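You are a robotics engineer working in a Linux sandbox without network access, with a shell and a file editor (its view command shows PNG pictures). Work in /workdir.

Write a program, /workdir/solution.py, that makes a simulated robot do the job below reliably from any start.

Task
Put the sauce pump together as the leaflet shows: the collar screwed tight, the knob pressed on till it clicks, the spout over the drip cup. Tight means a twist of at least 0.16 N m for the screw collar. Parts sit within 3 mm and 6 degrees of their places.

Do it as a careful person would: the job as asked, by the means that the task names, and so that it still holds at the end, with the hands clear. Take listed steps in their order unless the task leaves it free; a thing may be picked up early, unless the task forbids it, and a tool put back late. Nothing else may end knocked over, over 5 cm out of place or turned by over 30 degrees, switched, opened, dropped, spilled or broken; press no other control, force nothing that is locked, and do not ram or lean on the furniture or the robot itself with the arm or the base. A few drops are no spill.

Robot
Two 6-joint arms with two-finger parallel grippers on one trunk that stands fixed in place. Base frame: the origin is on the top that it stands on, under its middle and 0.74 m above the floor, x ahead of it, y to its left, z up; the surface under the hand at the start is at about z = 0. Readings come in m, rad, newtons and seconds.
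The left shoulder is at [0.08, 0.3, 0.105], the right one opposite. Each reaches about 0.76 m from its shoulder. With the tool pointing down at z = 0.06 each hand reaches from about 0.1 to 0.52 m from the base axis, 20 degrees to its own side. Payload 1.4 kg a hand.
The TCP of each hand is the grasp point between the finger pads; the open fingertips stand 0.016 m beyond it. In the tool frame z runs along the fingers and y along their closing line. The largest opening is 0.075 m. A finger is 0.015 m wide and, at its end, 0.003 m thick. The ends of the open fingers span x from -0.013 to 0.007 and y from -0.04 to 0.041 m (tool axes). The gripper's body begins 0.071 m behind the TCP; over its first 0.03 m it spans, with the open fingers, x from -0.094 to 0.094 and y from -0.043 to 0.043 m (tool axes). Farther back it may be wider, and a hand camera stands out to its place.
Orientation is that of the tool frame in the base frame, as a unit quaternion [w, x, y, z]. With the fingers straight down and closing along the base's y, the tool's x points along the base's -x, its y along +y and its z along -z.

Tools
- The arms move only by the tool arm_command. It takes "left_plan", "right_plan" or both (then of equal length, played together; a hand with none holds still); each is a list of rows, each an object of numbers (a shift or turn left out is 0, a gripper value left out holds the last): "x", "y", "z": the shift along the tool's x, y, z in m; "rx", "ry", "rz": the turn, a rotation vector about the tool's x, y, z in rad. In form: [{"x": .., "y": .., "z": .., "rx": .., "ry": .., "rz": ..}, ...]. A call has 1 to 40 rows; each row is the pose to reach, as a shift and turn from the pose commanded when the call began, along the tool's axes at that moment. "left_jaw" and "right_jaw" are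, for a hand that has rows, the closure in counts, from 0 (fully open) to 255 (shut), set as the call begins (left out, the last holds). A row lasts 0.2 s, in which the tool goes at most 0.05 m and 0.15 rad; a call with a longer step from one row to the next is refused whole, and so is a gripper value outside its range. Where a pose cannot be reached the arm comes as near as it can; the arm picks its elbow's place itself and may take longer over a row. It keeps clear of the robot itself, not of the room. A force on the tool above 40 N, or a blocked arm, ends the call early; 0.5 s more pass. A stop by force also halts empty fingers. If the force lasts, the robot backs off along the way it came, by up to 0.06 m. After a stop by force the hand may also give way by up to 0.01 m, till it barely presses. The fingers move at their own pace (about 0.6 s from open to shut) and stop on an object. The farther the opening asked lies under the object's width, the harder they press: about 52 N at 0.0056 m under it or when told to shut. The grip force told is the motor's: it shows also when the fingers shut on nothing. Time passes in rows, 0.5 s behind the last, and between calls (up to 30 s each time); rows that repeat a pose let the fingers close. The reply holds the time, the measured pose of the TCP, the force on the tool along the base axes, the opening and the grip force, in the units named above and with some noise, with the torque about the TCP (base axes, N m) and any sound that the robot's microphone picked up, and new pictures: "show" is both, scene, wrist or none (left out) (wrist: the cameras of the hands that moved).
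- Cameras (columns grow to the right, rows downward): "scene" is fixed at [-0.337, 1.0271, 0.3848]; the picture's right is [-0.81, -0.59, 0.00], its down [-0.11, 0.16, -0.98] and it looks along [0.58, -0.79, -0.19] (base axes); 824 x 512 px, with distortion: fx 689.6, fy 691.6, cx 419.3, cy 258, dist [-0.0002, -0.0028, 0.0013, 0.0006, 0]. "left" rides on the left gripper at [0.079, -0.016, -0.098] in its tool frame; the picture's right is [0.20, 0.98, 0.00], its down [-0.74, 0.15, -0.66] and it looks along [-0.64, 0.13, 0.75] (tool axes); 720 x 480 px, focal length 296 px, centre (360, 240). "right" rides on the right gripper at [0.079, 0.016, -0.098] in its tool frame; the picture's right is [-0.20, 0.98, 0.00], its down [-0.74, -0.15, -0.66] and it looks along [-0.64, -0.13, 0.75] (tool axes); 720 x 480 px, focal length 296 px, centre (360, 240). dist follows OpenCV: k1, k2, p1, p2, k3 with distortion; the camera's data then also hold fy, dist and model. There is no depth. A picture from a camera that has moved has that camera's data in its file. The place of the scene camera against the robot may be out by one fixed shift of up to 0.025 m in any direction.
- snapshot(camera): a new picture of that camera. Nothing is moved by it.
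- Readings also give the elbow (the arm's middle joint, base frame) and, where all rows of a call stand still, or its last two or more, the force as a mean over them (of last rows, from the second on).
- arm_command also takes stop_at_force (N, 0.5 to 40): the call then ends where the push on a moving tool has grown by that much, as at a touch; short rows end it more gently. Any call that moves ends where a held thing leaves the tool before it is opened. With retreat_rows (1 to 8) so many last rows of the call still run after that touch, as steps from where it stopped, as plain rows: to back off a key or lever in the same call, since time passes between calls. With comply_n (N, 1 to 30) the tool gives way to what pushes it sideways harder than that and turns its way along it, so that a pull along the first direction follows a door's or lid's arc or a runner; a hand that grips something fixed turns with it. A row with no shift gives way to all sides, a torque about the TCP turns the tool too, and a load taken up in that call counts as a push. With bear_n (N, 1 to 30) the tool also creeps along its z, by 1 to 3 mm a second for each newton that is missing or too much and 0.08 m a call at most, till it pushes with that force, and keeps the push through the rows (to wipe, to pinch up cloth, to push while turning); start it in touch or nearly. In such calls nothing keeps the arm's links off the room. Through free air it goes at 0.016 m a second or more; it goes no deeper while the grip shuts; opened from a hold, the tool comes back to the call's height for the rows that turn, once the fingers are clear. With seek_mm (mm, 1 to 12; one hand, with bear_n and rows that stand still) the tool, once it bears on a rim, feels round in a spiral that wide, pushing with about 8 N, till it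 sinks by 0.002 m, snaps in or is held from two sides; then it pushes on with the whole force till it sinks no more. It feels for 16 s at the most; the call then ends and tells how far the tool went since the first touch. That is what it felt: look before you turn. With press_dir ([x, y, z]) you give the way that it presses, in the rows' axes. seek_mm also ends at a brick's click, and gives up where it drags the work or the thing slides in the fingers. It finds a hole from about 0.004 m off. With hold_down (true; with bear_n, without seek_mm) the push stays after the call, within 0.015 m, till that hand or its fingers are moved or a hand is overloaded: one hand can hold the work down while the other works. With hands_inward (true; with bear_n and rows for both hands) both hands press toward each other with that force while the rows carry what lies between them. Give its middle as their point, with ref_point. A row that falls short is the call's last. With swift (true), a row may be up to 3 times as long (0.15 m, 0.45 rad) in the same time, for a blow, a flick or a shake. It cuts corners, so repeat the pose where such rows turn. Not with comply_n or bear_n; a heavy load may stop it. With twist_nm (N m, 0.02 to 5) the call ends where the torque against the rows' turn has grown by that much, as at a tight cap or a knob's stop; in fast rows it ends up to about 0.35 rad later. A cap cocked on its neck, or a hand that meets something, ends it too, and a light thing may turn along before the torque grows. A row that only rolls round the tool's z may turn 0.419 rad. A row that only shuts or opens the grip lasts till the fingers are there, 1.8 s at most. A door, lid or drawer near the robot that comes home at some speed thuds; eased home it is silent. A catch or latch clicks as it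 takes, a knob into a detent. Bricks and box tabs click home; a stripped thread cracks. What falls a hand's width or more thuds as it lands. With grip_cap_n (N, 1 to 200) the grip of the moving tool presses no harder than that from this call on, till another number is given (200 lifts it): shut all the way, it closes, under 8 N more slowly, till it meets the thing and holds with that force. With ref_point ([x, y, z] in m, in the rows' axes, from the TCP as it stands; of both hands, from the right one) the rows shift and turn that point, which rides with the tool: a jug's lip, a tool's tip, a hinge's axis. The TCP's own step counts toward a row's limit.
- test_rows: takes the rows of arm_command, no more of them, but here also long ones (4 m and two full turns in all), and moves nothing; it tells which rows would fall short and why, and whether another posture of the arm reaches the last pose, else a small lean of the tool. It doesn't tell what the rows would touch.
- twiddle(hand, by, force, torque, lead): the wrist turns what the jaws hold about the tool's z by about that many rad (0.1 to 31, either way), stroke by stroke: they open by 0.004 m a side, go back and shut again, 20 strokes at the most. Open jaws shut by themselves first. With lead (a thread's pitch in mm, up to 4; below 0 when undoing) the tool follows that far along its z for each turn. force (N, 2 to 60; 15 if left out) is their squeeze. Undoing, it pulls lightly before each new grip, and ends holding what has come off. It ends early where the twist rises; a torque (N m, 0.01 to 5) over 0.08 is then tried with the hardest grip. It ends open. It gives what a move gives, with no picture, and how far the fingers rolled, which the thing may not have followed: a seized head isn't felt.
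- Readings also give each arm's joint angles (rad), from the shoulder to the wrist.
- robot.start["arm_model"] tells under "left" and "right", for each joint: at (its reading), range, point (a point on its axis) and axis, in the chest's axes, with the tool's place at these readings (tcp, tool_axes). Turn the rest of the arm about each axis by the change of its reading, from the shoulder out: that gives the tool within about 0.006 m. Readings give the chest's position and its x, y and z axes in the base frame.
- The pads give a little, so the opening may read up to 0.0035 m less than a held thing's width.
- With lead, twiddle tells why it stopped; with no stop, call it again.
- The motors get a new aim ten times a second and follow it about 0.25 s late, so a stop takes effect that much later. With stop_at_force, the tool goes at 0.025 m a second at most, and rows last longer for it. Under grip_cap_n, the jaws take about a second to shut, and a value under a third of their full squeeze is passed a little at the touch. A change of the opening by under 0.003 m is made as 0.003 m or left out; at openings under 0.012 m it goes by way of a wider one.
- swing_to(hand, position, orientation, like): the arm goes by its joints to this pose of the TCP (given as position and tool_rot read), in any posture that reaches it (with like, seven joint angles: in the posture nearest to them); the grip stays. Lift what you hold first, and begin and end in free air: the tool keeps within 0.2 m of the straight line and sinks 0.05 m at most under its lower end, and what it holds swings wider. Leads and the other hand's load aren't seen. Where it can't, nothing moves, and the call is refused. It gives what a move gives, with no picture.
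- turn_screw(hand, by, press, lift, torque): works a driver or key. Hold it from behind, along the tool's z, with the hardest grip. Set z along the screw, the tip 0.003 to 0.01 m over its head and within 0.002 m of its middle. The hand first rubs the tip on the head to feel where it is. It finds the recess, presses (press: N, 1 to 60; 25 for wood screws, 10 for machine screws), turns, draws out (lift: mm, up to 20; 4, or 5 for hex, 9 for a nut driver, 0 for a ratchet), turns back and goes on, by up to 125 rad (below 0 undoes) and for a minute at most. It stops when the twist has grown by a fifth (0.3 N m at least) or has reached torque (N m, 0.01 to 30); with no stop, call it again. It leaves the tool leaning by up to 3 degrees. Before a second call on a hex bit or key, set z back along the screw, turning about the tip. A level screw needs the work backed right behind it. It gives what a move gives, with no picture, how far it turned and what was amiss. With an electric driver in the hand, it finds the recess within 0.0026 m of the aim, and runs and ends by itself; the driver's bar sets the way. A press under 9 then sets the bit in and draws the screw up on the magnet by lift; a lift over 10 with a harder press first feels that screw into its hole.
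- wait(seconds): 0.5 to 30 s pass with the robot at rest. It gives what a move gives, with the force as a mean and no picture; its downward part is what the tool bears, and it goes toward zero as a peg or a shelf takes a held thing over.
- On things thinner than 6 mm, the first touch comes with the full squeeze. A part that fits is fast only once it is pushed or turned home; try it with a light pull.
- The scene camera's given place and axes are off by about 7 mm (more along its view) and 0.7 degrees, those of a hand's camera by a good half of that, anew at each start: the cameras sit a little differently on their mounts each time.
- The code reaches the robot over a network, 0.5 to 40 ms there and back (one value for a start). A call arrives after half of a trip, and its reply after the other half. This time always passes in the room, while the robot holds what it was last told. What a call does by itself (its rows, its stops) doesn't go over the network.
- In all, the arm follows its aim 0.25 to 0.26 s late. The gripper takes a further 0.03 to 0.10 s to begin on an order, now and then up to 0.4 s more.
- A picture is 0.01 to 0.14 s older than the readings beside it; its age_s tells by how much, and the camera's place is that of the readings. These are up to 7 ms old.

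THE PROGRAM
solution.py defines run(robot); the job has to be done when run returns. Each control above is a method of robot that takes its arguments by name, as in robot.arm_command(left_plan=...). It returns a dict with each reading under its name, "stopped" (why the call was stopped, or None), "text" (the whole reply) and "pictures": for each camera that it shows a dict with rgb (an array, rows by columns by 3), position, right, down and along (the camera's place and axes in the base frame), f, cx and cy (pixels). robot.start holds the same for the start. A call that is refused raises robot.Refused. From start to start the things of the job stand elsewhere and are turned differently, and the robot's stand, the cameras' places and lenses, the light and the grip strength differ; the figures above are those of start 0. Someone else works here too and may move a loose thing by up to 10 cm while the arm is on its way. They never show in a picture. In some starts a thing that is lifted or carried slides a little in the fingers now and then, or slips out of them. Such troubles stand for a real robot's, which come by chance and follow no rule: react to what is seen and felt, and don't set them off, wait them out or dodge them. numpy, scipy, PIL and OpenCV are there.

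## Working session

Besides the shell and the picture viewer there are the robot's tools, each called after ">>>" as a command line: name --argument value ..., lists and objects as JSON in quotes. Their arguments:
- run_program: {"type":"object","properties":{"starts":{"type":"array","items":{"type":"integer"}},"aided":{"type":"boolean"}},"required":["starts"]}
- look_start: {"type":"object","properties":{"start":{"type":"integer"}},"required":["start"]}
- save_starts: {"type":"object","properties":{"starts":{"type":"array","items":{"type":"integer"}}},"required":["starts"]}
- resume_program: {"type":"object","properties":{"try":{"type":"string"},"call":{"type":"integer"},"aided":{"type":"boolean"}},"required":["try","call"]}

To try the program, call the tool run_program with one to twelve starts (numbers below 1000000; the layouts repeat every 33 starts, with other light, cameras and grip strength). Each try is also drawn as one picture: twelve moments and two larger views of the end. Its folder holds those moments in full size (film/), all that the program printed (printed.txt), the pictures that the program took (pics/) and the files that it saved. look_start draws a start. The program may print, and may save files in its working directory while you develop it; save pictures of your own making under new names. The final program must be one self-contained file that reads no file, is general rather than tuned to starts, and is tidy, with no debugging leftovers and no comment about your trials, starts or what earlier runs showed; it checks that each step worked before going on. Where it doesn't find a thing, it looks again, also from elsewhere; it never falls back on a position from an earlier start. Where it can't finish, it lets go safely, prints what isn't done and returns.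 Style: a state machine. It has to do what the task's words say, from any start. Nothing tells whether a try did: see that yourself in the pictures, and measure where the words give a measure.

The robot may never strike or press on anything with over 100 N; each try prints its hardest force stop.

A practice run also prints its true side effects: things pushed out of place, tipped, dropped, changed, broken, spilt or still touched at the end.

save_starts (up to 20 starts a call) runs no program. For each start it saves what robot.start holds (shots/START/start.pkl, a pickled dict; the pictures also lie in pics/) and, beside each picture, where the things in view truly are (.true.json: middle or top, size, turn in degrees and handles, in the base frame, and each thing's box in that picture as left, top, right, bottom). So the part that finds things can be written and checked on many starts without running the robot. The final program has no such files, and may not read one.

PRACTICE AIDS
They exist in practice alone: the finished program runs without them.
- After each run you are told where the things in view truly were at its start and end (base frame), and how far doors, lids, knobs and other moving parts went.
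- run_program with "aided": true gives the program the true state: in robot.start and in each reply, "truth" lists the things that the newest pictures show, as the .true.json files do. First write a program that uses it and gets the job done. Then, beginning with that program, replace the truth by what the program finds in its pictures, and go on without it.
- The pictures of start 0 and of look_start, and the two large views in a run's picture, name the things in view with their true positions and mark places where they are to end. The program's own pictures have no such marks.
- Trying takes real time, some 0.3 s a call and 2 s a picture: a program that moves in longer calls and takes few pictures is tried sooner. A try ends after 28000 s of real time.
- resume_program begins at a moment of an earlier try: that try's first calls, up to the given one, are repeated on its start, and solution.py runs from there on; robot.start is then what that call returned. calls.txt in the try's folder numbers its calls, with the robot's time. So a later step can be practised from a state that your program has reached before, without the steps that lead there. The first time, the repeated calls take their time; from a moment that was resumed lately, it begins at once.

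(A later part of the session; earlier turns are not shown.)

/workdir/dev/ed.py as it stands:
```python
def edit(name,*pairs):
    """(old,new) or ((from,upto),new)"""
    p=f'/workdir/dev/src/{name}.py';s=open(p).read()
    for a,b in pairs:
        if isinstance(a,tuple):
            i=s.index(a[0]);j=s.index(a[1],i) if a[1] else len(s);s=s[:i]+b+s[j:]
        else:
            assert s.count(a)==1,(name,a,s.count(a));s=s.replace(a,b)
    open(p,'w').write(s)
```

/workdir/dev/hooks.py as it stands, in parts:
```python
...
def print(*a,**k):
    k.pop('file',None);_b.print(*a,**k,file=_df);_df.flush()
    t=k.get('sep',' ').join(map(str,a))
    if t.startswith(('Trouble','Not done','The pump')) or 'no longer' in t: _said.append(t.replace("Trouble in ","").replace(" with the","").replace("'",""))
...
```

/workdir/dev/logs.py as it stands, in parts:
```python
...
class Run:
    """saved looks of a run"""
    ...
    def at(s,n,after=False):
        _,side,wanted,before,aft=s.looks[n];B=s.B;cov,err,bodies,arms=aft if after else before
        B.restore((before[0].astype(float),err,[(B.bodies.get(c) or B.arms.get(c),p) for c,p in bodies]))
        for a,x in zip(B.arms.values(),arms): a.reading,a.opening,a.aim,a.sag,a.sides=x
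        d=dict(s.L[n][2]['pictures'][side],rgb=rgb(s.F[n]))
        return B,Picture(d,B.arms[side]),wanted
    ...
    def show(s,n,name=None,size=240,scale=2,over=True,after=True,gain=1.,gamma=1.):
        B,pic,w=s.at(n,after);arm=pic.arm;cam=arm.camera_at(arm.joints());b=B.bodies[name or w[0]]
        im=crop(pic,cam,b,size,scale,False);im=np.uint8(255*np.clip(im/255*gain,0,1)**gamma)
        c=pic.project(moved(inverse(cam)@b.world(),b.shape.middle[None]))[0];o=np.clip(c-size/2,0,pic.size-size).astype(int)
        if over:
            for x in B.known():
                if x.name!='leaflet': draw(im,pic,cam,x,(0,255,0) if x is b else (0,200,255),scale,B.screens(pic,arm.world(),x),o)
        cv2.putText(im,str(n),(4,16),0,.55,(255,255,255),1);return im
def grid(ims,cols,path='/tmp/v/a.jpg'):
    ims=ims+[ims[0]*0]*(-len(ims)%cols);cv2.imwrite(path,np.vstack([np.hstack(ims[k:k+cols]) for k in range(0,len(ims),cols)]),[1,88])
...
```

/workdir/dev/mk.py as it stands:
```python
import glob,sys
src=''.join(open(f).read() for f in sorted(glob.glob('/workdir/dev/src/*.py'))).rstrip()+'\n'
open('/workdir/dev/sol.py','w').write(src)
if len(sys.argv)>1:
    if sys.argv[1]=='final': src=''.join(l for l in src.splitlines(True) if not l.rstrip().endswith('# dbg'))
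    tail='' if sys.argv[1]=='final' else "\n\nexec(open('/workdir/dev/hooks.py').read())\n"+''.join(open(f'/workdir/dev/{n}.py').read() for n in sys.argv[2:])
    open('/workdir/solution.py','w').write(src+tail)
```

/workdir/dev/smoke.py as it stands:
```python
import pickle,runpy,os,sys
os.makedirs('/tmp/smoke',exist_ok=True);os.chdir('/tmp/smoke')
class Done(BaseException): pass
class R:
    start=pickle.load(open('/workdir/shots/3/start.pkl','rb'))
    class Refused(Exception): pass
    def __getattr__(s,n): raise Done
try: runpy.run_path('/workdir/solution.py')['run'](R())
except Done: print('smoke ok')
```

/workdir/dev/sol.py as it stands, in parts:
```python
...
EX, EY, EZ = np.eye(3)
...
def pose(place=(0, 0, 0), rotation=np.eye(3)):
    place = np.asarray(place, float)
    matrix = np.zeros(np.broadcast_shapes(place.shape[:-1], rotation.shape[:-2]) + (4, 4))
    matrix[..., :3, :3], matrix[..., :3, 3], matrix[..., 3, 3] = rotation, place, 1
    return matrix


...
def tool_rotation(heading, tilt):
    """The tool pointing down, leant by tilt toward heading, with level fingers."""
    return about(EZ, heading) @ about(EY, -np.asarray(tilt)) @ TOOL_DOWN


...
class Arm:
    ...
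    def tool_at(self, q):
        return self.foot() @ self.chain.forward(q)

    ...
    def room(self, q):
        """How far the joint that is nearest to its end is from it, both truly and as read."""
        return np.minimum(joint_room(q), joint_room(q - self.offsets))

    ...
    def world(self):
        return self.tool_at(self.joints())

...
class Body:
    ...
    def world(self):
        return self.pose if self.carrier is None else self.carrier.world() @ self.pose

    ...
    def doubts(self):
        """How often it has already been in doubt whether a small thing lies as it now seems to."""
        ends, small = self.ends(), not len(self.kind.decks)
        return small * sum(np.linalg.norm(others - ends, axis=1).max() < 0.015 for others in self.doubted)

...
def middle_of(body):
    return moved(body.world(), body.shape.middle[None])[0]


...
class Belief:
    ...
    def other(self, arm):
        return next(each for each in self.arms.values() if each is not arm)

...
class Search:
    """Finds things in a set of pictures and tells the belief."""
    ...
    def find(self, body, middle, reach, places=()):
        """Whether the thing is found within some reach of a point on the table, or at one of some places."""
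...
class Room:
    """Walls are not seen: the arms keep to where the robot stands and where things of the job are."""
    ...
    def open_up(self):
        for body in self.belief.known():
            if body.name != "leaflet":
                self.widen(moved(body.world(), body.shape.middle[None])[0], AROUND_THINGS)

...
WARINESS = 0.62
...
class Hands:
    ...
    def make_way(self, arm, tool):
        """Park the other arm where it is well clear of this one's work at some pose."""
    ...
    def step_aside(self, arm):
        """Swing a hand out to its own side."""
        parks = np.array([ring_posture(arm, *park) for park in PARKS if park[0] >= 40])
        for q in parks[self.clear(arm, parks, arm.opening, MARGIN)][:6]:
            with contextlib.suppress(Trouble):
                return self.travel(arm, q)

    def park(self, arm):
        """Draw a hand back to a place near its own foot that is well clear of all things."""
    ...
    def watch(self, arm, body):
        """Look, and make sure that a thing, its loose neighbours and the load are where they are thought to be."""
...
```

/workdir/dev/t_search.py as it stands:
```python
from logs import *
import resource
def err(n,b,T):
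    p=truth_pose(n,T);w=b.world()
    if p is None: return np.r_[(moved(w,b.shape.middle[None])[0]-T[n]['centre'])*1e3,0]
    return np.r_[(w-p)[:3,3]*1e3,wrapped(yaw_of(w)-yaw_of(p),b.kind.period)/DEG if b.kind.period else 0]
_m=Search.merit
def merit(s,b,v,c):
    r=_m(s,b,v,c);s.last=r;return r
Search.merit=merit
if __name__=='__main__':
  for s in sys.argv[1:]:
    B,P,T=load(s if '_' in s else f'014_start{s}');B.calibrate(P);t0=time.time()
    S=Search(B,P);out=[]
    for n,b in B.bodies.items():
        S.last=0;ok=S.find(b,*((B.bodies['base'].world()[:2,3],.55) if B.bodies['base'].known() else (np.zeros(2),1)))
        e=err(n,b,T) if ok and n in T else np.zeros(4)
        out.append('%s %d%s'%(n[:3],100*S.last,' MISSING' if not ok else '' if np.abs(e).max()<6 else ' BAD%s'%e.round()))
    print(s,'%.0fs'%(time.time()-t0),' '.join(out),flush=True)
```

```bash
cd /workdir/dev; export OMP_NUM_THREADS=1; cat > x.py <<'E'
from logs import *
def hands(R,n,after=False):
    B,pic,w=R.at(n,after);H=Hands.__new__(Hands);H.belief=B;H.room=Room(B);H.room.open_up();H.wariness=WARINESS
    H.driver=type('D',(),{'picture':lambda s,a:pic})();H.travel=lambda a,q,*x,**k:print('  travel',a.side,a.tool_at(q)[:3,3]*1e3);return H,B,pic,w
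for run,n,name in (('024_start7',631,'collar'),('024_start8',777,'knob'),('024_start9',914,'knob'),('024_start9',948,'knob')):
    H,B,pic,w=hands(Run(run),n);b=B.bodies[name];b.fallen=True;b.misses=0
    try: H.watch(pic.arm,b);print(run,n,'ok',b.world()[:3,2])
    except Trouble as t: print(run,n,t,b.world()[:3,2],middle_of(b)*1e3,b.doubts())
R=Run('024_start13');n=max(x for x in R.looks if x<720);H,B,pic,w=hands(R,n,True);print(n,w,pic.arm.side,[a.world()[:3,3]*1e3 for a in B.arms.values()])
t=time.time();H.make_way(pic.arm,pose(B.bodies['barrel'].world()[:3,3]+.17*EZ,tool_rotation(0,.4)));H.step_aside(B.other(pic.arm));print(time.time()-t)
R=Run('024_start12');ns=[n for n in sorted(R.looks) if R.looks[n][2]==['base']];print(ns[:30])
E
python x.py
```

```text
024_start7 631 it lies the other way round [ 0.13  0.99 -0.  ] [230.49 361.79  22.84] 0
024_start8 777 it lies the other way round [ 0.09  0.02 -1.  ] [ 379.09 -106.68   14.17] 0
024_start9 914 ok [ 0.   -0.01 -1.  ]
024_start9 948 ok [ 0.81  0.58 -0.03]
719 ['knob'] left [array([ 97.42, -66.27,  59.31]), array([ 292.93, -167.63,  280.17])]
  travel right [ 325.9  -253.11  280.  ]
0.017513513565063477
[96, 121, 336, 339, 359, 362, 382, 385, 389, 393, 397, 401, 420, 424, 428, 432, 435, 438, 457, 460, 463, 467, 470, 474, 493, 496, 500, 504, 508, 511]
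```

```bash
cd /workdir/dev; export OMP_NUM_THREADS=1; cat > x.py <<'E'
from logs import *
import t_search
R=Run('024_start12');ns=[n for n in sorted(R.looks) if 340<=n<=362 or n in (382,385,389,393,397,401)];print([(n,R.looks[n][2]) for n in ns])
ns=[n for n in sorted(R.looks) if 382<=n<=401];P=[R.at(n,True)[1] for n in ns];B=R.B;b=B.bodies['base'];old=b.world();print(old[:3,3]*1e3)
b.pose=None;S=Search(B,P);t=time.time();print(S.find(b,old[:2,3],.16,[old]),S.last,b.world()[:3,3]*1e3,time.time()-t)
E
python x.py; cp -r src src_025
```

```text
[(345, ['barrel']), (359, ['base']), (362, ['base']), (382, ['base']), (385, ['base']), (389, ['base']), (393, ['base']), (397, ['base']), (401, ['base'])]
[230.84 157.57  -0.41]
True 0.4150310789798733 [231.06 157.4   -0.41] 9.05327558517456
```

```bash
cd /workdir/dev; export OMP_NUM_THREADS=1; cat > x.py <<'E'
from ed import edit
edit('j_hands',(('    def step_aside(self, arm):','    def park(self, arm):'),''))
edit('k_job',('''                    self.hands.step_aside(self.belief.other(self.arm))
''','''                    with contextlib.suppress(Trouble):
                        self.hands.make_way(self.arm, self.arm.world())
'''))
E
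python x.py; grep -n "def park\|step_aside" src/*; python mk.py; python mk.py dev devrun; python smoke.py; rm -rf src_025; cp -r src src_025; ls drops.txt resume.txt
```

```text
src/j_hands.py:101:    def park(self, arm):
smoke ok
ls: cannot access 'drops.txt': No such file or directory
ls: cannot access 'resume.txt': No such file or directory
```

>>> run_program --starts '[32,48,49,50,51,53,54,55]'

```text
start 32: the simulator could not run this start; take another

start 48: the program ran to its end; ended at 1064 s after 686 calls; force stops 0; side effects: none; picture: runs/025_start48/film.png
truly, at the start (base frame, m): pump base middle [0.298, 0.152, 0.019], turned -95.0 degrees; sauce jar middle [0.474, 0.504, 0.05], turned -65.0 degrees; drip cup middle [0.271, 0.34, 0.01], turned 108.0 degrees; pump lid middle [0.424, 0.308, 0.007], turned -152.0 degrees; pump barrel middle [0.31, 0.519, 0.052], turned 105.0 degrees; valve ball middle [0.438, -0.056, 0.008], turned 6.0 degrees; pump plunger middle [0.448, 0.119, 0.043], turned 126.0 degrees; portion ring middle [0.291, -0.297, 0.007], turned -83.0 degrees; pump spout middle [0.329, -0.142, 0.077], turned -100.0 degrees; screw collar middle [0.12, 0.084, 0.009], turned 109.0 degrees; pump knob middle [0.274, -0.219, 0.014], turned -153.0 degrees; leaflet middle [0.599, 0.15, 0.133], turned -90.0 degrees; drying holder middle [0.36, -0.072, 0.029], turned -100.0 degrees
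truly, at the end (base frame, m): pump base middle [0.298, 0.152, 0.019], turned -95.0 degrees; sauce jar middle [0.329, 0.149, 0.063], turned -95.0 degrees; drip cup middle [0.233, 0.157, 0.023], turned 85.0 degrees; pump lid middle [0.329, 0.149, 0.112], turned -96.0 degrees; pump barrel middle [0.351, 0.147, 0.085], turned 82.0 degrees; pump plunger middle [0.352, 0.146, 0.143], turned 72.0 degrees; portion ring middle [0.351, 0.147, 0.152], turned 14.0 degrees; pump spout middle [0.269, 0.155, 0.103], turned -96.0 degrees; screw collar middle [0.351, 0.147, 0.136], turned 145.0 degrees; pump knob middle [0.352, 0.146, 0.187], turned -154.0 degrees; drying holder middle [0.357, -0.067, 0.029], turned -102.0 degrees; leaflet middle [0.599, 0.15, 0.133], turned -90.0 degrees
The pump is put together. (cpu 91 s, 319 MB, 686 calls)

start 49: the program ran to its end; ended at 1518 s after 974 calls; force stops 0; side effects: none; picture: runs/025_start49/film.png
truly, at the start (base frame, m): pump base middle [0.258, 0.039, 0.019], turned -88.0 degrees; sauce jar middle [0.533, 0.354, 0.05], turned 100.0 degrees; drip cup middle [0.284, 0.392, 0.01], turned 120.0 degrees; pump lid middle [0.26, 0.202, 0.007], turned 136.0 degrees; pump barrel middle [0.083, 0.131, 0.052], turned 154.0 degrees; pump spring middle [0.13, -0.214, 0.031], turned 107.0 degrees; pump plunger middle [0.463, -0.015, 0.043], turned -40.0 degrees; pump spout middle [0.379, -0.231, 0.077], turned -90.0 degrees; screw collar middle [0.358, -0.401, 0.009], turned -38.0 degrees; pump knob middle [0.474, -0.343, 0.014], turned -82.0 degrees; drying holder middle [0.397, -0.156, 0.029], turned -90.0 degrees; leaflet middle [0.601, 0.041, 0.133], turned -90.0 degrees
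truly, at the end (base frame, m): pump base middle [0.258, 0.039, 0.019], turned -88.0 degrees; sauce jar middle [0.288, 0.041, 0.063], turned 92.0 degrees; drip cup middle [0.192, 0.037, 0.023], turned 92.0 degrees; pump lid middle [0.289, 0.041, 0.112], turned -89.0 degrees; pump barrel middle [0.311, 0.042, 0.085], turned 89.0 degrees; pump plunger middle [0.311, 0.041, 0.143], turned -29.0 degrees; portion ring middle [0.311, 0.042, 0.152], turned -42.0 degrees; pump spout middle [0.228, 0.041, 0.103], turned -89.0 degrees; screw collar middle [0.311, 0.042, 0.136], turned 23.0 degrees; pump knob middle [0.311, 0.041, 0.187], turned -24.0 degrees; drying holder middle [0.396, -0.156, 0.029], turned -91.0 degrees; leaflet middle [0.601, 0.041, 0.133], turned -90.0 degrees
carry cup: it seems to have slid in the fingers | carry knob: stopped in row 6 (right hand): the held thing left the tool; the commanded pose is now the measured one | check knob: the knob is not where it was | insert spout: it seems to have slid in the fingers | carry spout: it seems to have slid in the fingers | The pump is put together. (cpu 135 s, 329 MB, 974 calls)

start 50: the program ran to its end; ended at 1127 s after 715 calls; force stops 0; side effects: none; picture: runs/025_start50/film.png
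truly, at the start (base frame, m): pump base middle [0.316, 0.149, 0.019], turned -88.0 degrees; sauce jar middle [0.473, 0.453, 0.05], turned 130.0 degrees; drip cup middle [0.238, 0.312, 0.01], turned -141.0 degrees; pump lid middle [0.375, 0.31, 0.007], turned 12.0 degrees; pump barrel middle [0.213, 0.522, 0.052], turned -53.0 degrees; valve ball middle [0.314, 0.273, 0.008], turned -162.0 degrees; pump spring middle [0.137, -0.206, 0.031], turned -102.0 degrees; pump plunger middle [0.448, 0.003, 0.043], turned -136.0 degrees; portion ring middle [0.24, -0.158, 0.007], turned -24.0 degrees; pump spout middle [0.352, -0.149, 0.077], turned -87.0 degrees; screw collar middle [0.072, 0.094, 0.009], turned 48.0 degrees; pump knob middle [0.228, 0.016, 0.014], turned -91.0 degrees; leaflet middle [0.599, 0.15, 0.133], turned -90.0 degrees; drying holder middle [0.367, -0.073, 0.029], turned -87.0 degrees
truly, at the end (base frame, m): pump base middle [0.316, 0.149, 0.019], turned -88.0 degrees; sauce jar middle [0.347, 0.15, 0.063], turned 92.0 degrees; drip cup middle [0.251, 0.147, 0.023], turned -88.0 degrees; pump lid middle [0.348, 0.15, 0.112], turned -89.0 degrees; pump barrel middle [0.37, 0.15, 0.085], turned -91.0 degrees; pump plunger middle [0.371, 0.15, 0.143], turned -121.0 degrees; portion ring middle [0.37, 0.15, 0.152], turned -49.0 degrees; pump spout middle [0.288, 0.149, 0.103], turned -90.0 degrees; screw collar middle [0.37, 0.15, 0.136], turned 138.0 degrees; pump knob middle [0.371, 0.15, 0.187], turned -58.0 degrees; drying holder middle [0.365, -0.069, 0.029], turned -88.0 degrees; leaflet middle [0.599, 0.15, 0.133], turned -90.0 degrees
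approach cup: the cup is not where it was | The pump is put together. (cpu 90 s, 332 MB, 715 calls)

start 51: the program ran to its end; ended at 1047 s after 664 calls; force stops 0; side effects: none; picture: runs/025_start51/film.png
truly, at the start (base frame, m): pump base middle [0.3, -0.15, 0.019], turned -90.0 degrees; sauce jar middle [0.283, 0.158, 0.05], turned -134.0 degrees; drip cup middle [0.151, -0.018, 0.01], turned 35.0 degrees; pump lid middle [0.393, 0.009, 0.007], turned -54.0 degrees; pump barrel middle [0.509, 0.14, 0.052], turned -55.0 degrees; valve ball middle [0.402, -0.546, 0.008], turned -156.0 degrees; pump spring middle [0.489, -0.428, 0.031], turned 46.0 degrees; pump plunger middle [0.247, -0.04, 0.043], turned -101.0 degrees; portion ring middle [0.277, -0.257, 0.007], turned -35.0 degrees; pump spout middle [0.377, -0.459, 0.077], turned -93.0 degrees; screw collar middle [0.217, -0.477, 0.009], turned -7.0 degrees; drying holder middle [0.398, -0.385, 0.029], turned -93.0 degrees; leaflet middle [0.583, -0.131, 0.133], turned -91.0 degrees
truly, at the end (base frame, m): pump base middle [0.3, -0.15, 0.019], turned -90.0 degrees; sauce jar middle [0.331, -0.15, 0.063], turned -90.0 degrees; drip cup middle [0.235, -0.15, 0.023], turned -90.0 degrees; pump lid middle [0.332, -0.151, 0.112], turned -91.0 degrees; pump barrel middle [0.354, -0.151, 0.085], turned -93.0 degrees; valve ball middle [0.354, -0.151, 0.044], turned -84.0 degrees; pump spring middle [0.353, -0.152, 0.069], turned 88.0 degrees; portion ring middle [0.354, -0.151, 0.152], turned -97.0 degrees; pump spout middle [0.272, -0.151, 0.103], turned -91.0 degrees; screw collar middle [0.354, -0.151, 0.136], turned 79.0 degrees; pump knob middle [0.354, -0.151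, 0.187], turned 165.0 degrees; drying holder middle [0.397, -0.384, 0.029], turned -94.0 degrees; leaflet middle [0.583, -0.131, 0.133], turned -91.0 degrees
The pump is put together. (cpu 85 s, 296 MB, 664 calls)

start 53: the program ran to its end; ended at 1215 s after 776 calls; force stops 0; side effects: none; picture: runs/025_start53/film.png
truly, at the start (base frame, m): pump base middle [0.362, -0.033, 0.019], turned -76.0 degrees; sauce jar middle [0.437, 0.249, 0.05], turned -69.0 degrees; drip cup middle [0.142, 0.169, 0.01], turned -93.0 degrees; pump lid middle [0.246, 0.145, 0.007], turned -177.0 degrees; pump barrel middle [0.378, 0.142, 0.052], turned 129.0 degrees; pump spring middle [0.187, -0.206, 0.031], turned -112.0 degrees; pump plunger middle [0.138, 0.052, 0.043], turned -139.0 degrees; portion ring middle [0.341, -0.366, 0.007], turned -68.0 degrees; pump spout middle [0.426, -0.3, 0.077], turned -92.0 degrees; screw collar middle [0.189, -0.276, 0.009], turned -177.0 degrees; pump knob middle [0.356, -0.481, 0.014], turned 28.0 degrees; drying holder middle [0.438, -0.227, 0.029], turned -85.0 degrees; leaflet middle [0.604, -0.061, 0.133], turned -89.0 degrees
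truly, at the end (base frame, m): pump base middle [0.361, -0.033, 0.019], turned -76.0 degrees; sauce jar middle [0.391, -0.026, 0.063], turned -77.0 degrees; drip cup middle [0.297, -0.05, 0.023], turned -76.0 degrees; pump lid middle [0.391, -0.026, 0.112], turned -77.0 degrees; pump barrel middle [0.412, -0.021, 0.085], turned 100.0 degrees; pump spring middle [0.413, -0.02, 0.069], turned -83.0 degrees; pump plunger middle [0.412, -0.021, 0.143], turned -167.0 degrees; portion ring middle [0.412, -0.021, 0.152], turned -72.0 degrees; pump spout middle [0.332, -0.04, 0.103], turned -77.0 degrees; screw collar middle [0.412, -0.021, 0.136], turned 69.0 degrees; pump knob middle [0.412, -0.021, 0.187], turned 98.0 degrees; drying holder middle [0.436, -0.227, 0.029], turned -86.0 degrees; leaflet middle [0.604, -0.061, 0.133], turned -89.0 degrees
The pump is put together. (cpu 99 s, 315 MB, 776 calls)

start 54: the program ran to its end; ended at 1706 s after 1146 calls; force stops 0; side effects: none; picture: runs/025_start54/film.png
truly, at the start (base frame, m): pump base middle [0.324, 0.165, 0.019], turned -89.0 degrees; sauce jar middle [0.476, 0.456, 0.05], turned 88.0 degrees; drip cup middle [0.199, 0.509, 0.01], turned -145.0 degrees; pump lid middle [0.37, 0.35, 0.007], turned -90.0 degrees; pump barrel middle [0.263, 0.405, 0.052], turned 115.0 degrees; valve ball middle [0.322, -0.161, 0.008], turned -131.0 degrees; pump spring middle [0.124, -0.186, 0.031], turned -6.0 degrees; pump plunger middle [0.397, 0.266, 0.043], turned 115.0 degrees; portion ring middle [0.274, 0.022, 0.007], turned -139.0 degrees; pump spout middle [0.378, -0.098, 0.077], turned -88.0 degrees; screw collar middle [0.163, 0.213, 0.009], turned 35.0 degrees; pump knob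 middle [0.408, -0.227, 0.014], turned 148.0 degrees; leaflet middle [0.558, 0.152, 0.133], turned -86.0 degrees; drying holder middle [0.394, -0.022, 0.029], turned -88.0 degrees
truly, at the end (base frame, m): pump base middle [0.325, 0.165, 0.019], turned -89.0 degrees; sauce jar middle [0.355, 0.165, 0.063], turned 91.0 degrees; drip cup middle [0.258, 0.165, 0.023], turned 91.0 degrees; pump lid middle [0.365, 0.164, 0.117], turned -89.0 degrees; pump barrel middle [0.367, 0.164, 0.176], turned -88.0 degrees; valve ball middle [0.322, -0.161, 0.008], turned -131.0 degrees; pump spring middle [0.124, -0.186, 0.031], turned -6.0 degrees; pump plunger middle [0.397, 0.266, 0.043], turned 115.0 degrees; portion ring middle [0.274, 0.022, 0.007], turned -139.0 degrees; pump spout middle [0.378, -0.098, 0.077], turned -88.0 degrees; screw collar middle [0.163, 0.213, 0.009], turned 35.0 degrees; pump knob middle [0.408, -0.227, 0.014], turned 148.0 degrees; leaflet middle [0.558, 0.152, 0.133], turned -86.0 degrees; drying holder middle [0.394, -0.022, 0.029], turned -88.0 degrees
approach jar: the jar is not where it was | check lid: it does not sit right | carry lid: it seems to have slid in the fingers | insert barrel: it does not go in | insert barrel: the plunger is not where it was | insert barrel: it does not go in | Not done: barrel, ball, spring, plunger, collar, ring, knob, spout (cpu 176 s, 318 MB, 1146 calls)

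start 55: the program ran to its end; ended at 1279 s after 816 calls; force stops 0; side effects: none; picture: runs/025_start55/film.png
truly, at the start (base frame, m): pump base middle [0.333, -0.205, 0.019], turned 88.0 degrees; sauce jar middle [0.367, 0.147, 0.05], turned -141.0 degrees; drip cup middle [0.121, 0.004, 0.01], turned 32.0 degrees; pump lid middle [0.397, -0.036, 0.007], turned 157.0 degrees; pump barrel middle [0.215, -0.033, 0.052], turned -69.0 degrees; valve ball middle [0.197, -0.382, 0.008], turned 179.0 degrees; pump spring middle [0.445, -0.36, 0.011], turned -78.0 degrees; portion ring middle [0.109, -0.143, 0.007], turned -119.0 degrees; pump spout middle [0.39, -0.504, 0.077], turned -78.0 degrees; screw collar middle [0.288, -0.055, 0.009], turned 2.0 degrees; pump knob middle [0.264, -0.329, 0.014], turned -113.0 degrees; drying holder middle [0.392, -0.427, 0.029], turned -78.0 degrees; leaflet middle [0.597, -0.147, 0.133], turned -89.0 degrees
truly, at the end (base frame, m): pump base middle [0.333, -0.206, 0.019], turned 88.0 degrees; sauce jar middle [0.304, -0.205, 0.063], turned 88.0 degrees; drip cup middle [0.4, -0.208, 0.023], turned -92.0 degrees; pump lid middle [0.304, -0.205, 0.112], turned 87.0 degrees; pump barrel middle [0.282, -0.204, 0.085], turned -95.0 degrees; pump plunger middle [0.282, -0.204, 0.143], turned -15.0 degrees; portion ring middle [0.282, -0.203, 0.152], turned -140.0 degrees; pump spout middle [0.365, -0.209, 0.103], turned 86.0 degrees; screw collar middle [0.282, -0.204, 0.136], turned -19.0 degrees; pump knob middle [0.282, -0.204, 0.187], turned -117.0 degrees; drying holder middle [0.391, -0.428, 0.029], turned -78.0 degrees
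approach spring: the spring is not where it was | check spring: the spring is not where it was | The pump is put together. (cpu 120 s, 329 MB, 816 calls)
```

```bash
cd /workdir/runs/025_start54; grep -n "" dbg.txt | sed -n '/lid .* cost/,/barrel .* cost/p' | cut -c1-170 | head -120
```

```text
67:  lid left cost 1.5 tilt 15 relay False
68:236 #171 approach
69:   align [ 0.38 -0.74 -0.89] 0.2 bas0.30/293 jar0.61/38 lid0.56/415 bar0.45/122 plu0.45/151
70:242 #177 grasp
71:   at grip [ 0.35 -1.29 -1.33] [-0.18  0.09  0.33] bas0.36/167 lid0.56/390 bar0.63/22 plu0.45/125
72:   opening 57.2 of 58.0 35.2
73:247 #180 lift
74:   held [-0.13 -1.61  1.4  -0.18  0.42  0.13] lid0.58/355 bas0.30/226 jar0.54/12 bar0.66/25 plu0.45/165 hold 0.70/0.70
75:248 #182 carry
76:253 #185 insert
77:   align [ 0.28  0.04 -0.54] 0.4 lid0.45/352 bas0.59/106 hol0.43/454 jar0.64/117 plu0.56/101 hold 0.55/0.55
78:   to 9.5: 10.3 [ 0.85 -0.79] [-0.09 -0.47  0.07] 0.3 N
79:   to 6.3: 8.0 [2.98 0.  ] [-0.12 -0.94  0.18] 2.8 N
80:   to 4.0: 7.1 [4.71 0.17] [-0.01 -1.41  0.3 ] 5.1 N
81:   seen 7.9 lid0.43/353 bas0.60/90 hol0.45/410 jar0.53/114 plu0.56/104
82:   to 4.0: 7.1 [4.9  1.08] [ 0.08 -1.46  0.46] 3.8 N
83:265 #192 release
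84:270 #195 check
85:   seated [0.5  0.91 4.83 5.01 0.38 0.24] bas0.64/79 hol0.35/349 jar0.62/33 lid0.37/419 plu0.59/114 
86:Trouble in 'check' with the lid: it does not sit right
87:270 #196 back_away
88:272 #197 resume
89:272 #197 choose
90:  lid left cost 1.4 tilt 20 relay False
91:272 #198 approach
92:   align [-0.95 -0.05  0.2 ] 0.3 bas0.48/124 hol0.41/381 jar0.63/55 lid0.35/413 plu0.59/120
93:277 #204 grasp
94:   at grip [ 0.27  0.26 -2.16] [ 0.09 -0.29 -0.05] bas0.57/114 hol0.50/416 jar0.62/79 lid0.35/423 plu0.57/109
95:   at grip [ 0.34  0.17 -0.5 ] [-0.09  0.02 -0.05] bas0.56/110 hol0.49/409 jar0.62/78 lid0.36/413 plu0.54/105
96:   opening 57.2 of 58.0 34.9
97:283 #209 lift
98:   held [ 0.24  1.14 -0.2   1.87 -0.28 -0.09] lid0.28/425 bas0.56/112 hol0.47/413 jar0.63/132 plu0.48/96 hold 0.42/0.54
99:284 #211 carry
100:    lid0.14/418 bas0.53/99 hol0.35/431 jar0.52/132 plu0.58/78 hold 0.23/0.58
101:Trouble in 'carry' with the lid: it seems to have slid in the fingers
102:287 #214 take_up
103:   examined 0.25/0.63 [-5.02  0.16  0.91 -0.25  2.02 -0.11]
104:298 #225 resume
105:298 #225 carry
106:301 #228 insert
107:   align [ 0.76 -0.23 -0.57] 0.5 lid0.47/350 bas0.49/166 hol0.44/474 jar0.58/125 plu0.56/96 hold 0.59/0.59
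108:   align [ 0.56 -0.52 -0.45] 0.2 lid0.48/352 bas0.49/176 hol0.43/467 jar0.60/133 plu0.59/94 hold 0.59/0.59
109:   align [-0.08  0.98 -0.37] 0.2 lid0.46/348 bas0.51/162 hol0.42/474 jar0.63/127 plu0.53/88 hold 0.58/0.58
110:   align [-1.84 -0.32  0.11] 0.5 lid0.50/347 bas0.52/180 hol0.43/469 jar0.63/127 plu0.52/99 hold 0.61/0.61
111:   align [ 0.88  0.45 -0.19] 0.3 lid0.49/347 bas0.51/160 hol0.43/468 jar0.60/132 plu0.58/91 hold 0.60/0.60
112:   to 9.5: 9.1 [1.97 0.53] [-0.04 -0.61  0.14] 0.0 N
113:   to 5.1: 7.2 [ 3.15 -0.09] [-0.14 -0.96  0.01] 4.0 N
114:   to 3.2: 6.2 [5.09 0.32] [-0.17 -1.53  0.23] 4.3 N
115:   seen 7.1 lid0.46/347 bas0.55/125 hol0.47/444 jar0.55/131 plu0.57/107
116:   to 3.1: 6.2 [5.95 0.06] [ 0.05 -2.4   0.11] 7.0 N
117:324 #243 release
118:330 #246 check
119:   seated [ 0.69 -0.65 -0.11 -1.05 -0.17  0.14] bas0.47/112 hol0.38/400 jar0.60/49 lid0.31/395 plu0.63/117 
120:The lid is in place.
121:330 #247 resume
122:330 #247 choose
123:  barrel left cost 1.4 tilt 22 relay False
```

View /workdir/runs/025_start54/film.png

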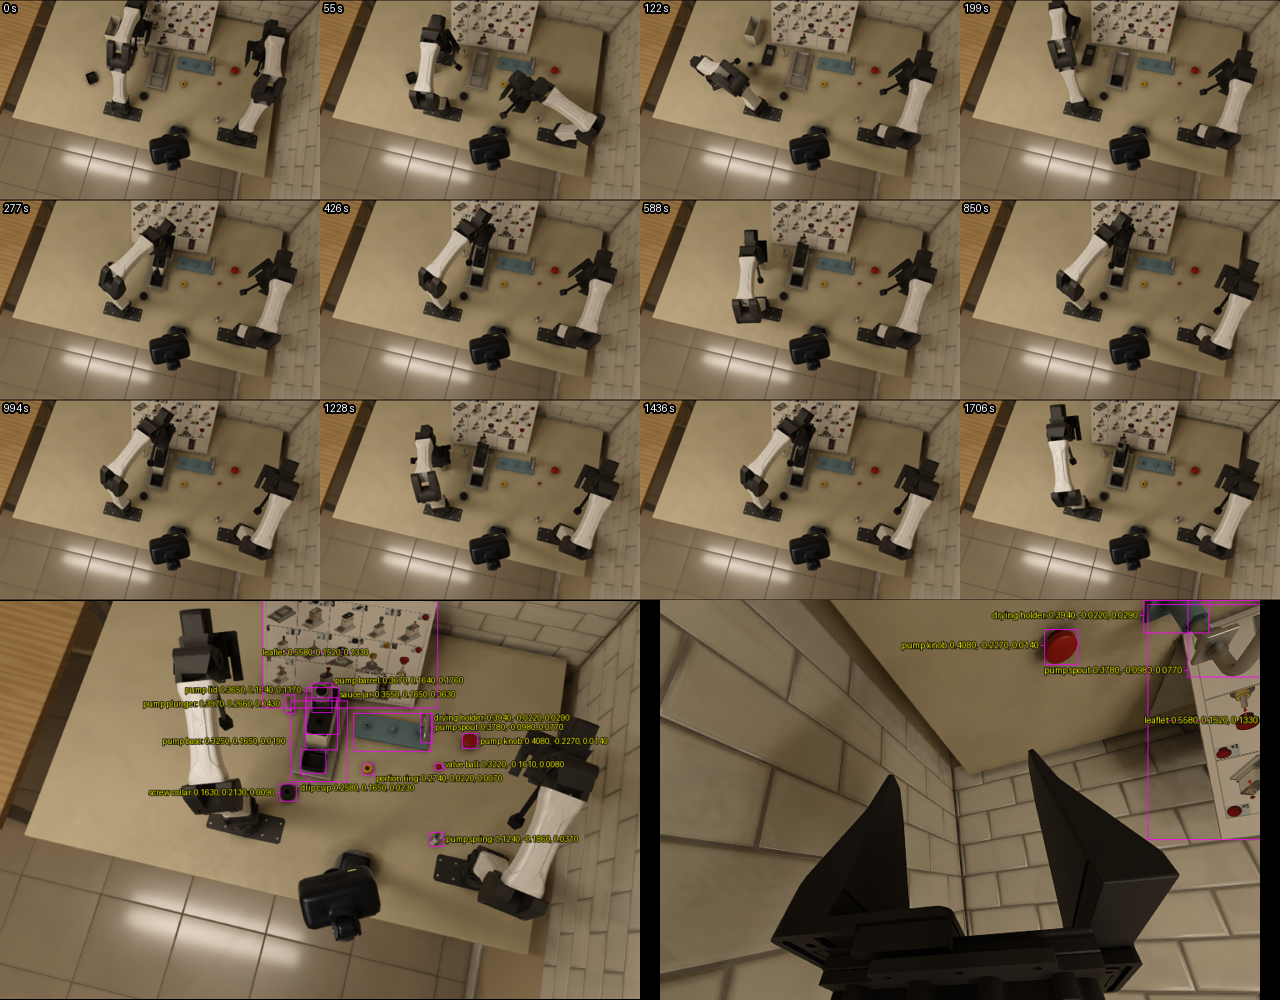

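```bash
cd /workdir/dev; export OMP_NUM_THREADS=1; cat > x.py <<'E'
from logs import *
R=Run('025_start54');ns=[n for n in sorted(R.looks) if 150<=n<=250];print(ns)
for n in ns:
    B=R.at(n,True)[0];print(n,*['%s %s'%(k,np.round(middle_of(B.bodies[k])*1e3,1)) for k in ('base','jar','lid')])
grid([R.show(n,'lid',400,1.2,gamma=.6) for n in ns if n in (174,182,185,187,191,196,201,211,228,238,242,247)][:9],3)
E
python x.py
```

```text
[151, 154, 157, 159, 162, 171, 174, 176, 179, 182, 185, 187, 191, 196, 201, 203, 206, 208, 211, 214, 228, 230, 232, 234, 236, 238, 242, 247, 250]
151 base [326.7 168.7  18.4] jar [414.8 475.2  50.1] lid [369.6 355.2   6.5]
154 base [326.7 168.7  18.4] jar [414.9 474.2  69.4] lid [369.6 355.2   6.5]
157 base [326.1 168.7  18.6] jar [356.5 169.3 108.1] lid [369.8 355.2   6.5]
159 base [325.9 168.6  18.5] jar [356.  169.6  93. ] lid [369.7 355.1   6.5]
162 base [325.9 168.7  18.5] jar [355.9 169.4  84.2] lid [369.6 354.9   6.6]
171 base [325.3 168.4  18.5] jar [355.6 169.1  62.9] lid [369.7 354.9   6.5]
174 base [325.  167.9  18.7] jar [355.4 168.8  63. ] lid [370.  355.3   6.4]
176 base [325.  167.8  18.7] jar [355.5 168.8  63. ] lid [370.2 355.3   6.4]
179 base [324.9 167.9  18.6] jar [355.5 168.8  62.9] lid [370.  355.2   6.5]
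182 base [324.8 168.   18.6] jar [355.6 169.   62.8] lid [368.8 354.6  24.7]
185 base [324.8 168.   18.6] jar [355.6 168.9  62.8] lid [354.8 169.1 141.7]
187 base [324.8 168.   18.5] jar [355.6 168.8  62.9] lid [356.1 169.2 125.4]
191 base [324.9 168.1  18.5] jar [355.7 168.9  62.7] lid [360.1 168.8 119.6]
196 base [325.  168.1  18.5] jar [355.6 169.1  62.8] lid [356.1 168.8 116.6]
201 base [325.1 168.3  18.5] jar [355.6 169.2  62.8] lid [356.1 168.9 116.5]
203 base [325.1 168.2  18.5] jar [355.6 169.2  62.7] lid [356.1 168.9 116.5]
206 base [325.  168.3  18.5] jar [355.6 169.2  62.7] lid [356.2 168.9 116.3]
208 base [325.1 168.3  18.4] jar [355.6 169.2  62.7] lid [356.3 168.9 116.2]
211 base [325.1 168.2  18.5] jar [356.  169.4  63.4] lid [353.8 169.9 127. ]
214 base [325.1 168.2  18.5] jar [356.  169.4  63.5] lid [358.  169.  141.4]
228 base [325.  168.2  18.4] jar [355.5 169.   63.3] lid [356.4 168.4 140.8]
230 base [325.1 168.1  18.4] jar [355.7 169.1  63.4] lid [356.7 169.  125.8]
232 base [325.2 168.1  18.4] jar [355.7 169.1  63.5] lid [356.6 168.6 126. ]
234 base [325.2 168.1  18.4] jar [355.8 169.1  63.6] lid [356.  170.1 126.2]
236 base [325.2 168.   18.4] jar [355.8 169.1  63.6] lid [354.3 168.8 126.7]
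238 base [325.2 168.   18.4] jar [355.7 169.   63.6] lid [356.9 169.5 126.4]
242 base [325.1 168.1  18.4] jar [355.8 169.1  63.4] lid [361.2 169.1 119.5]
247 base [324.8 168.2  18.4] jar [354.9 169.   63.2] lid [354.9 168.4 112.1]
250 base [324.9 168.4  18.4] jar [355.2 169.7  63.1] lid [355.  168.6 112. ]
```

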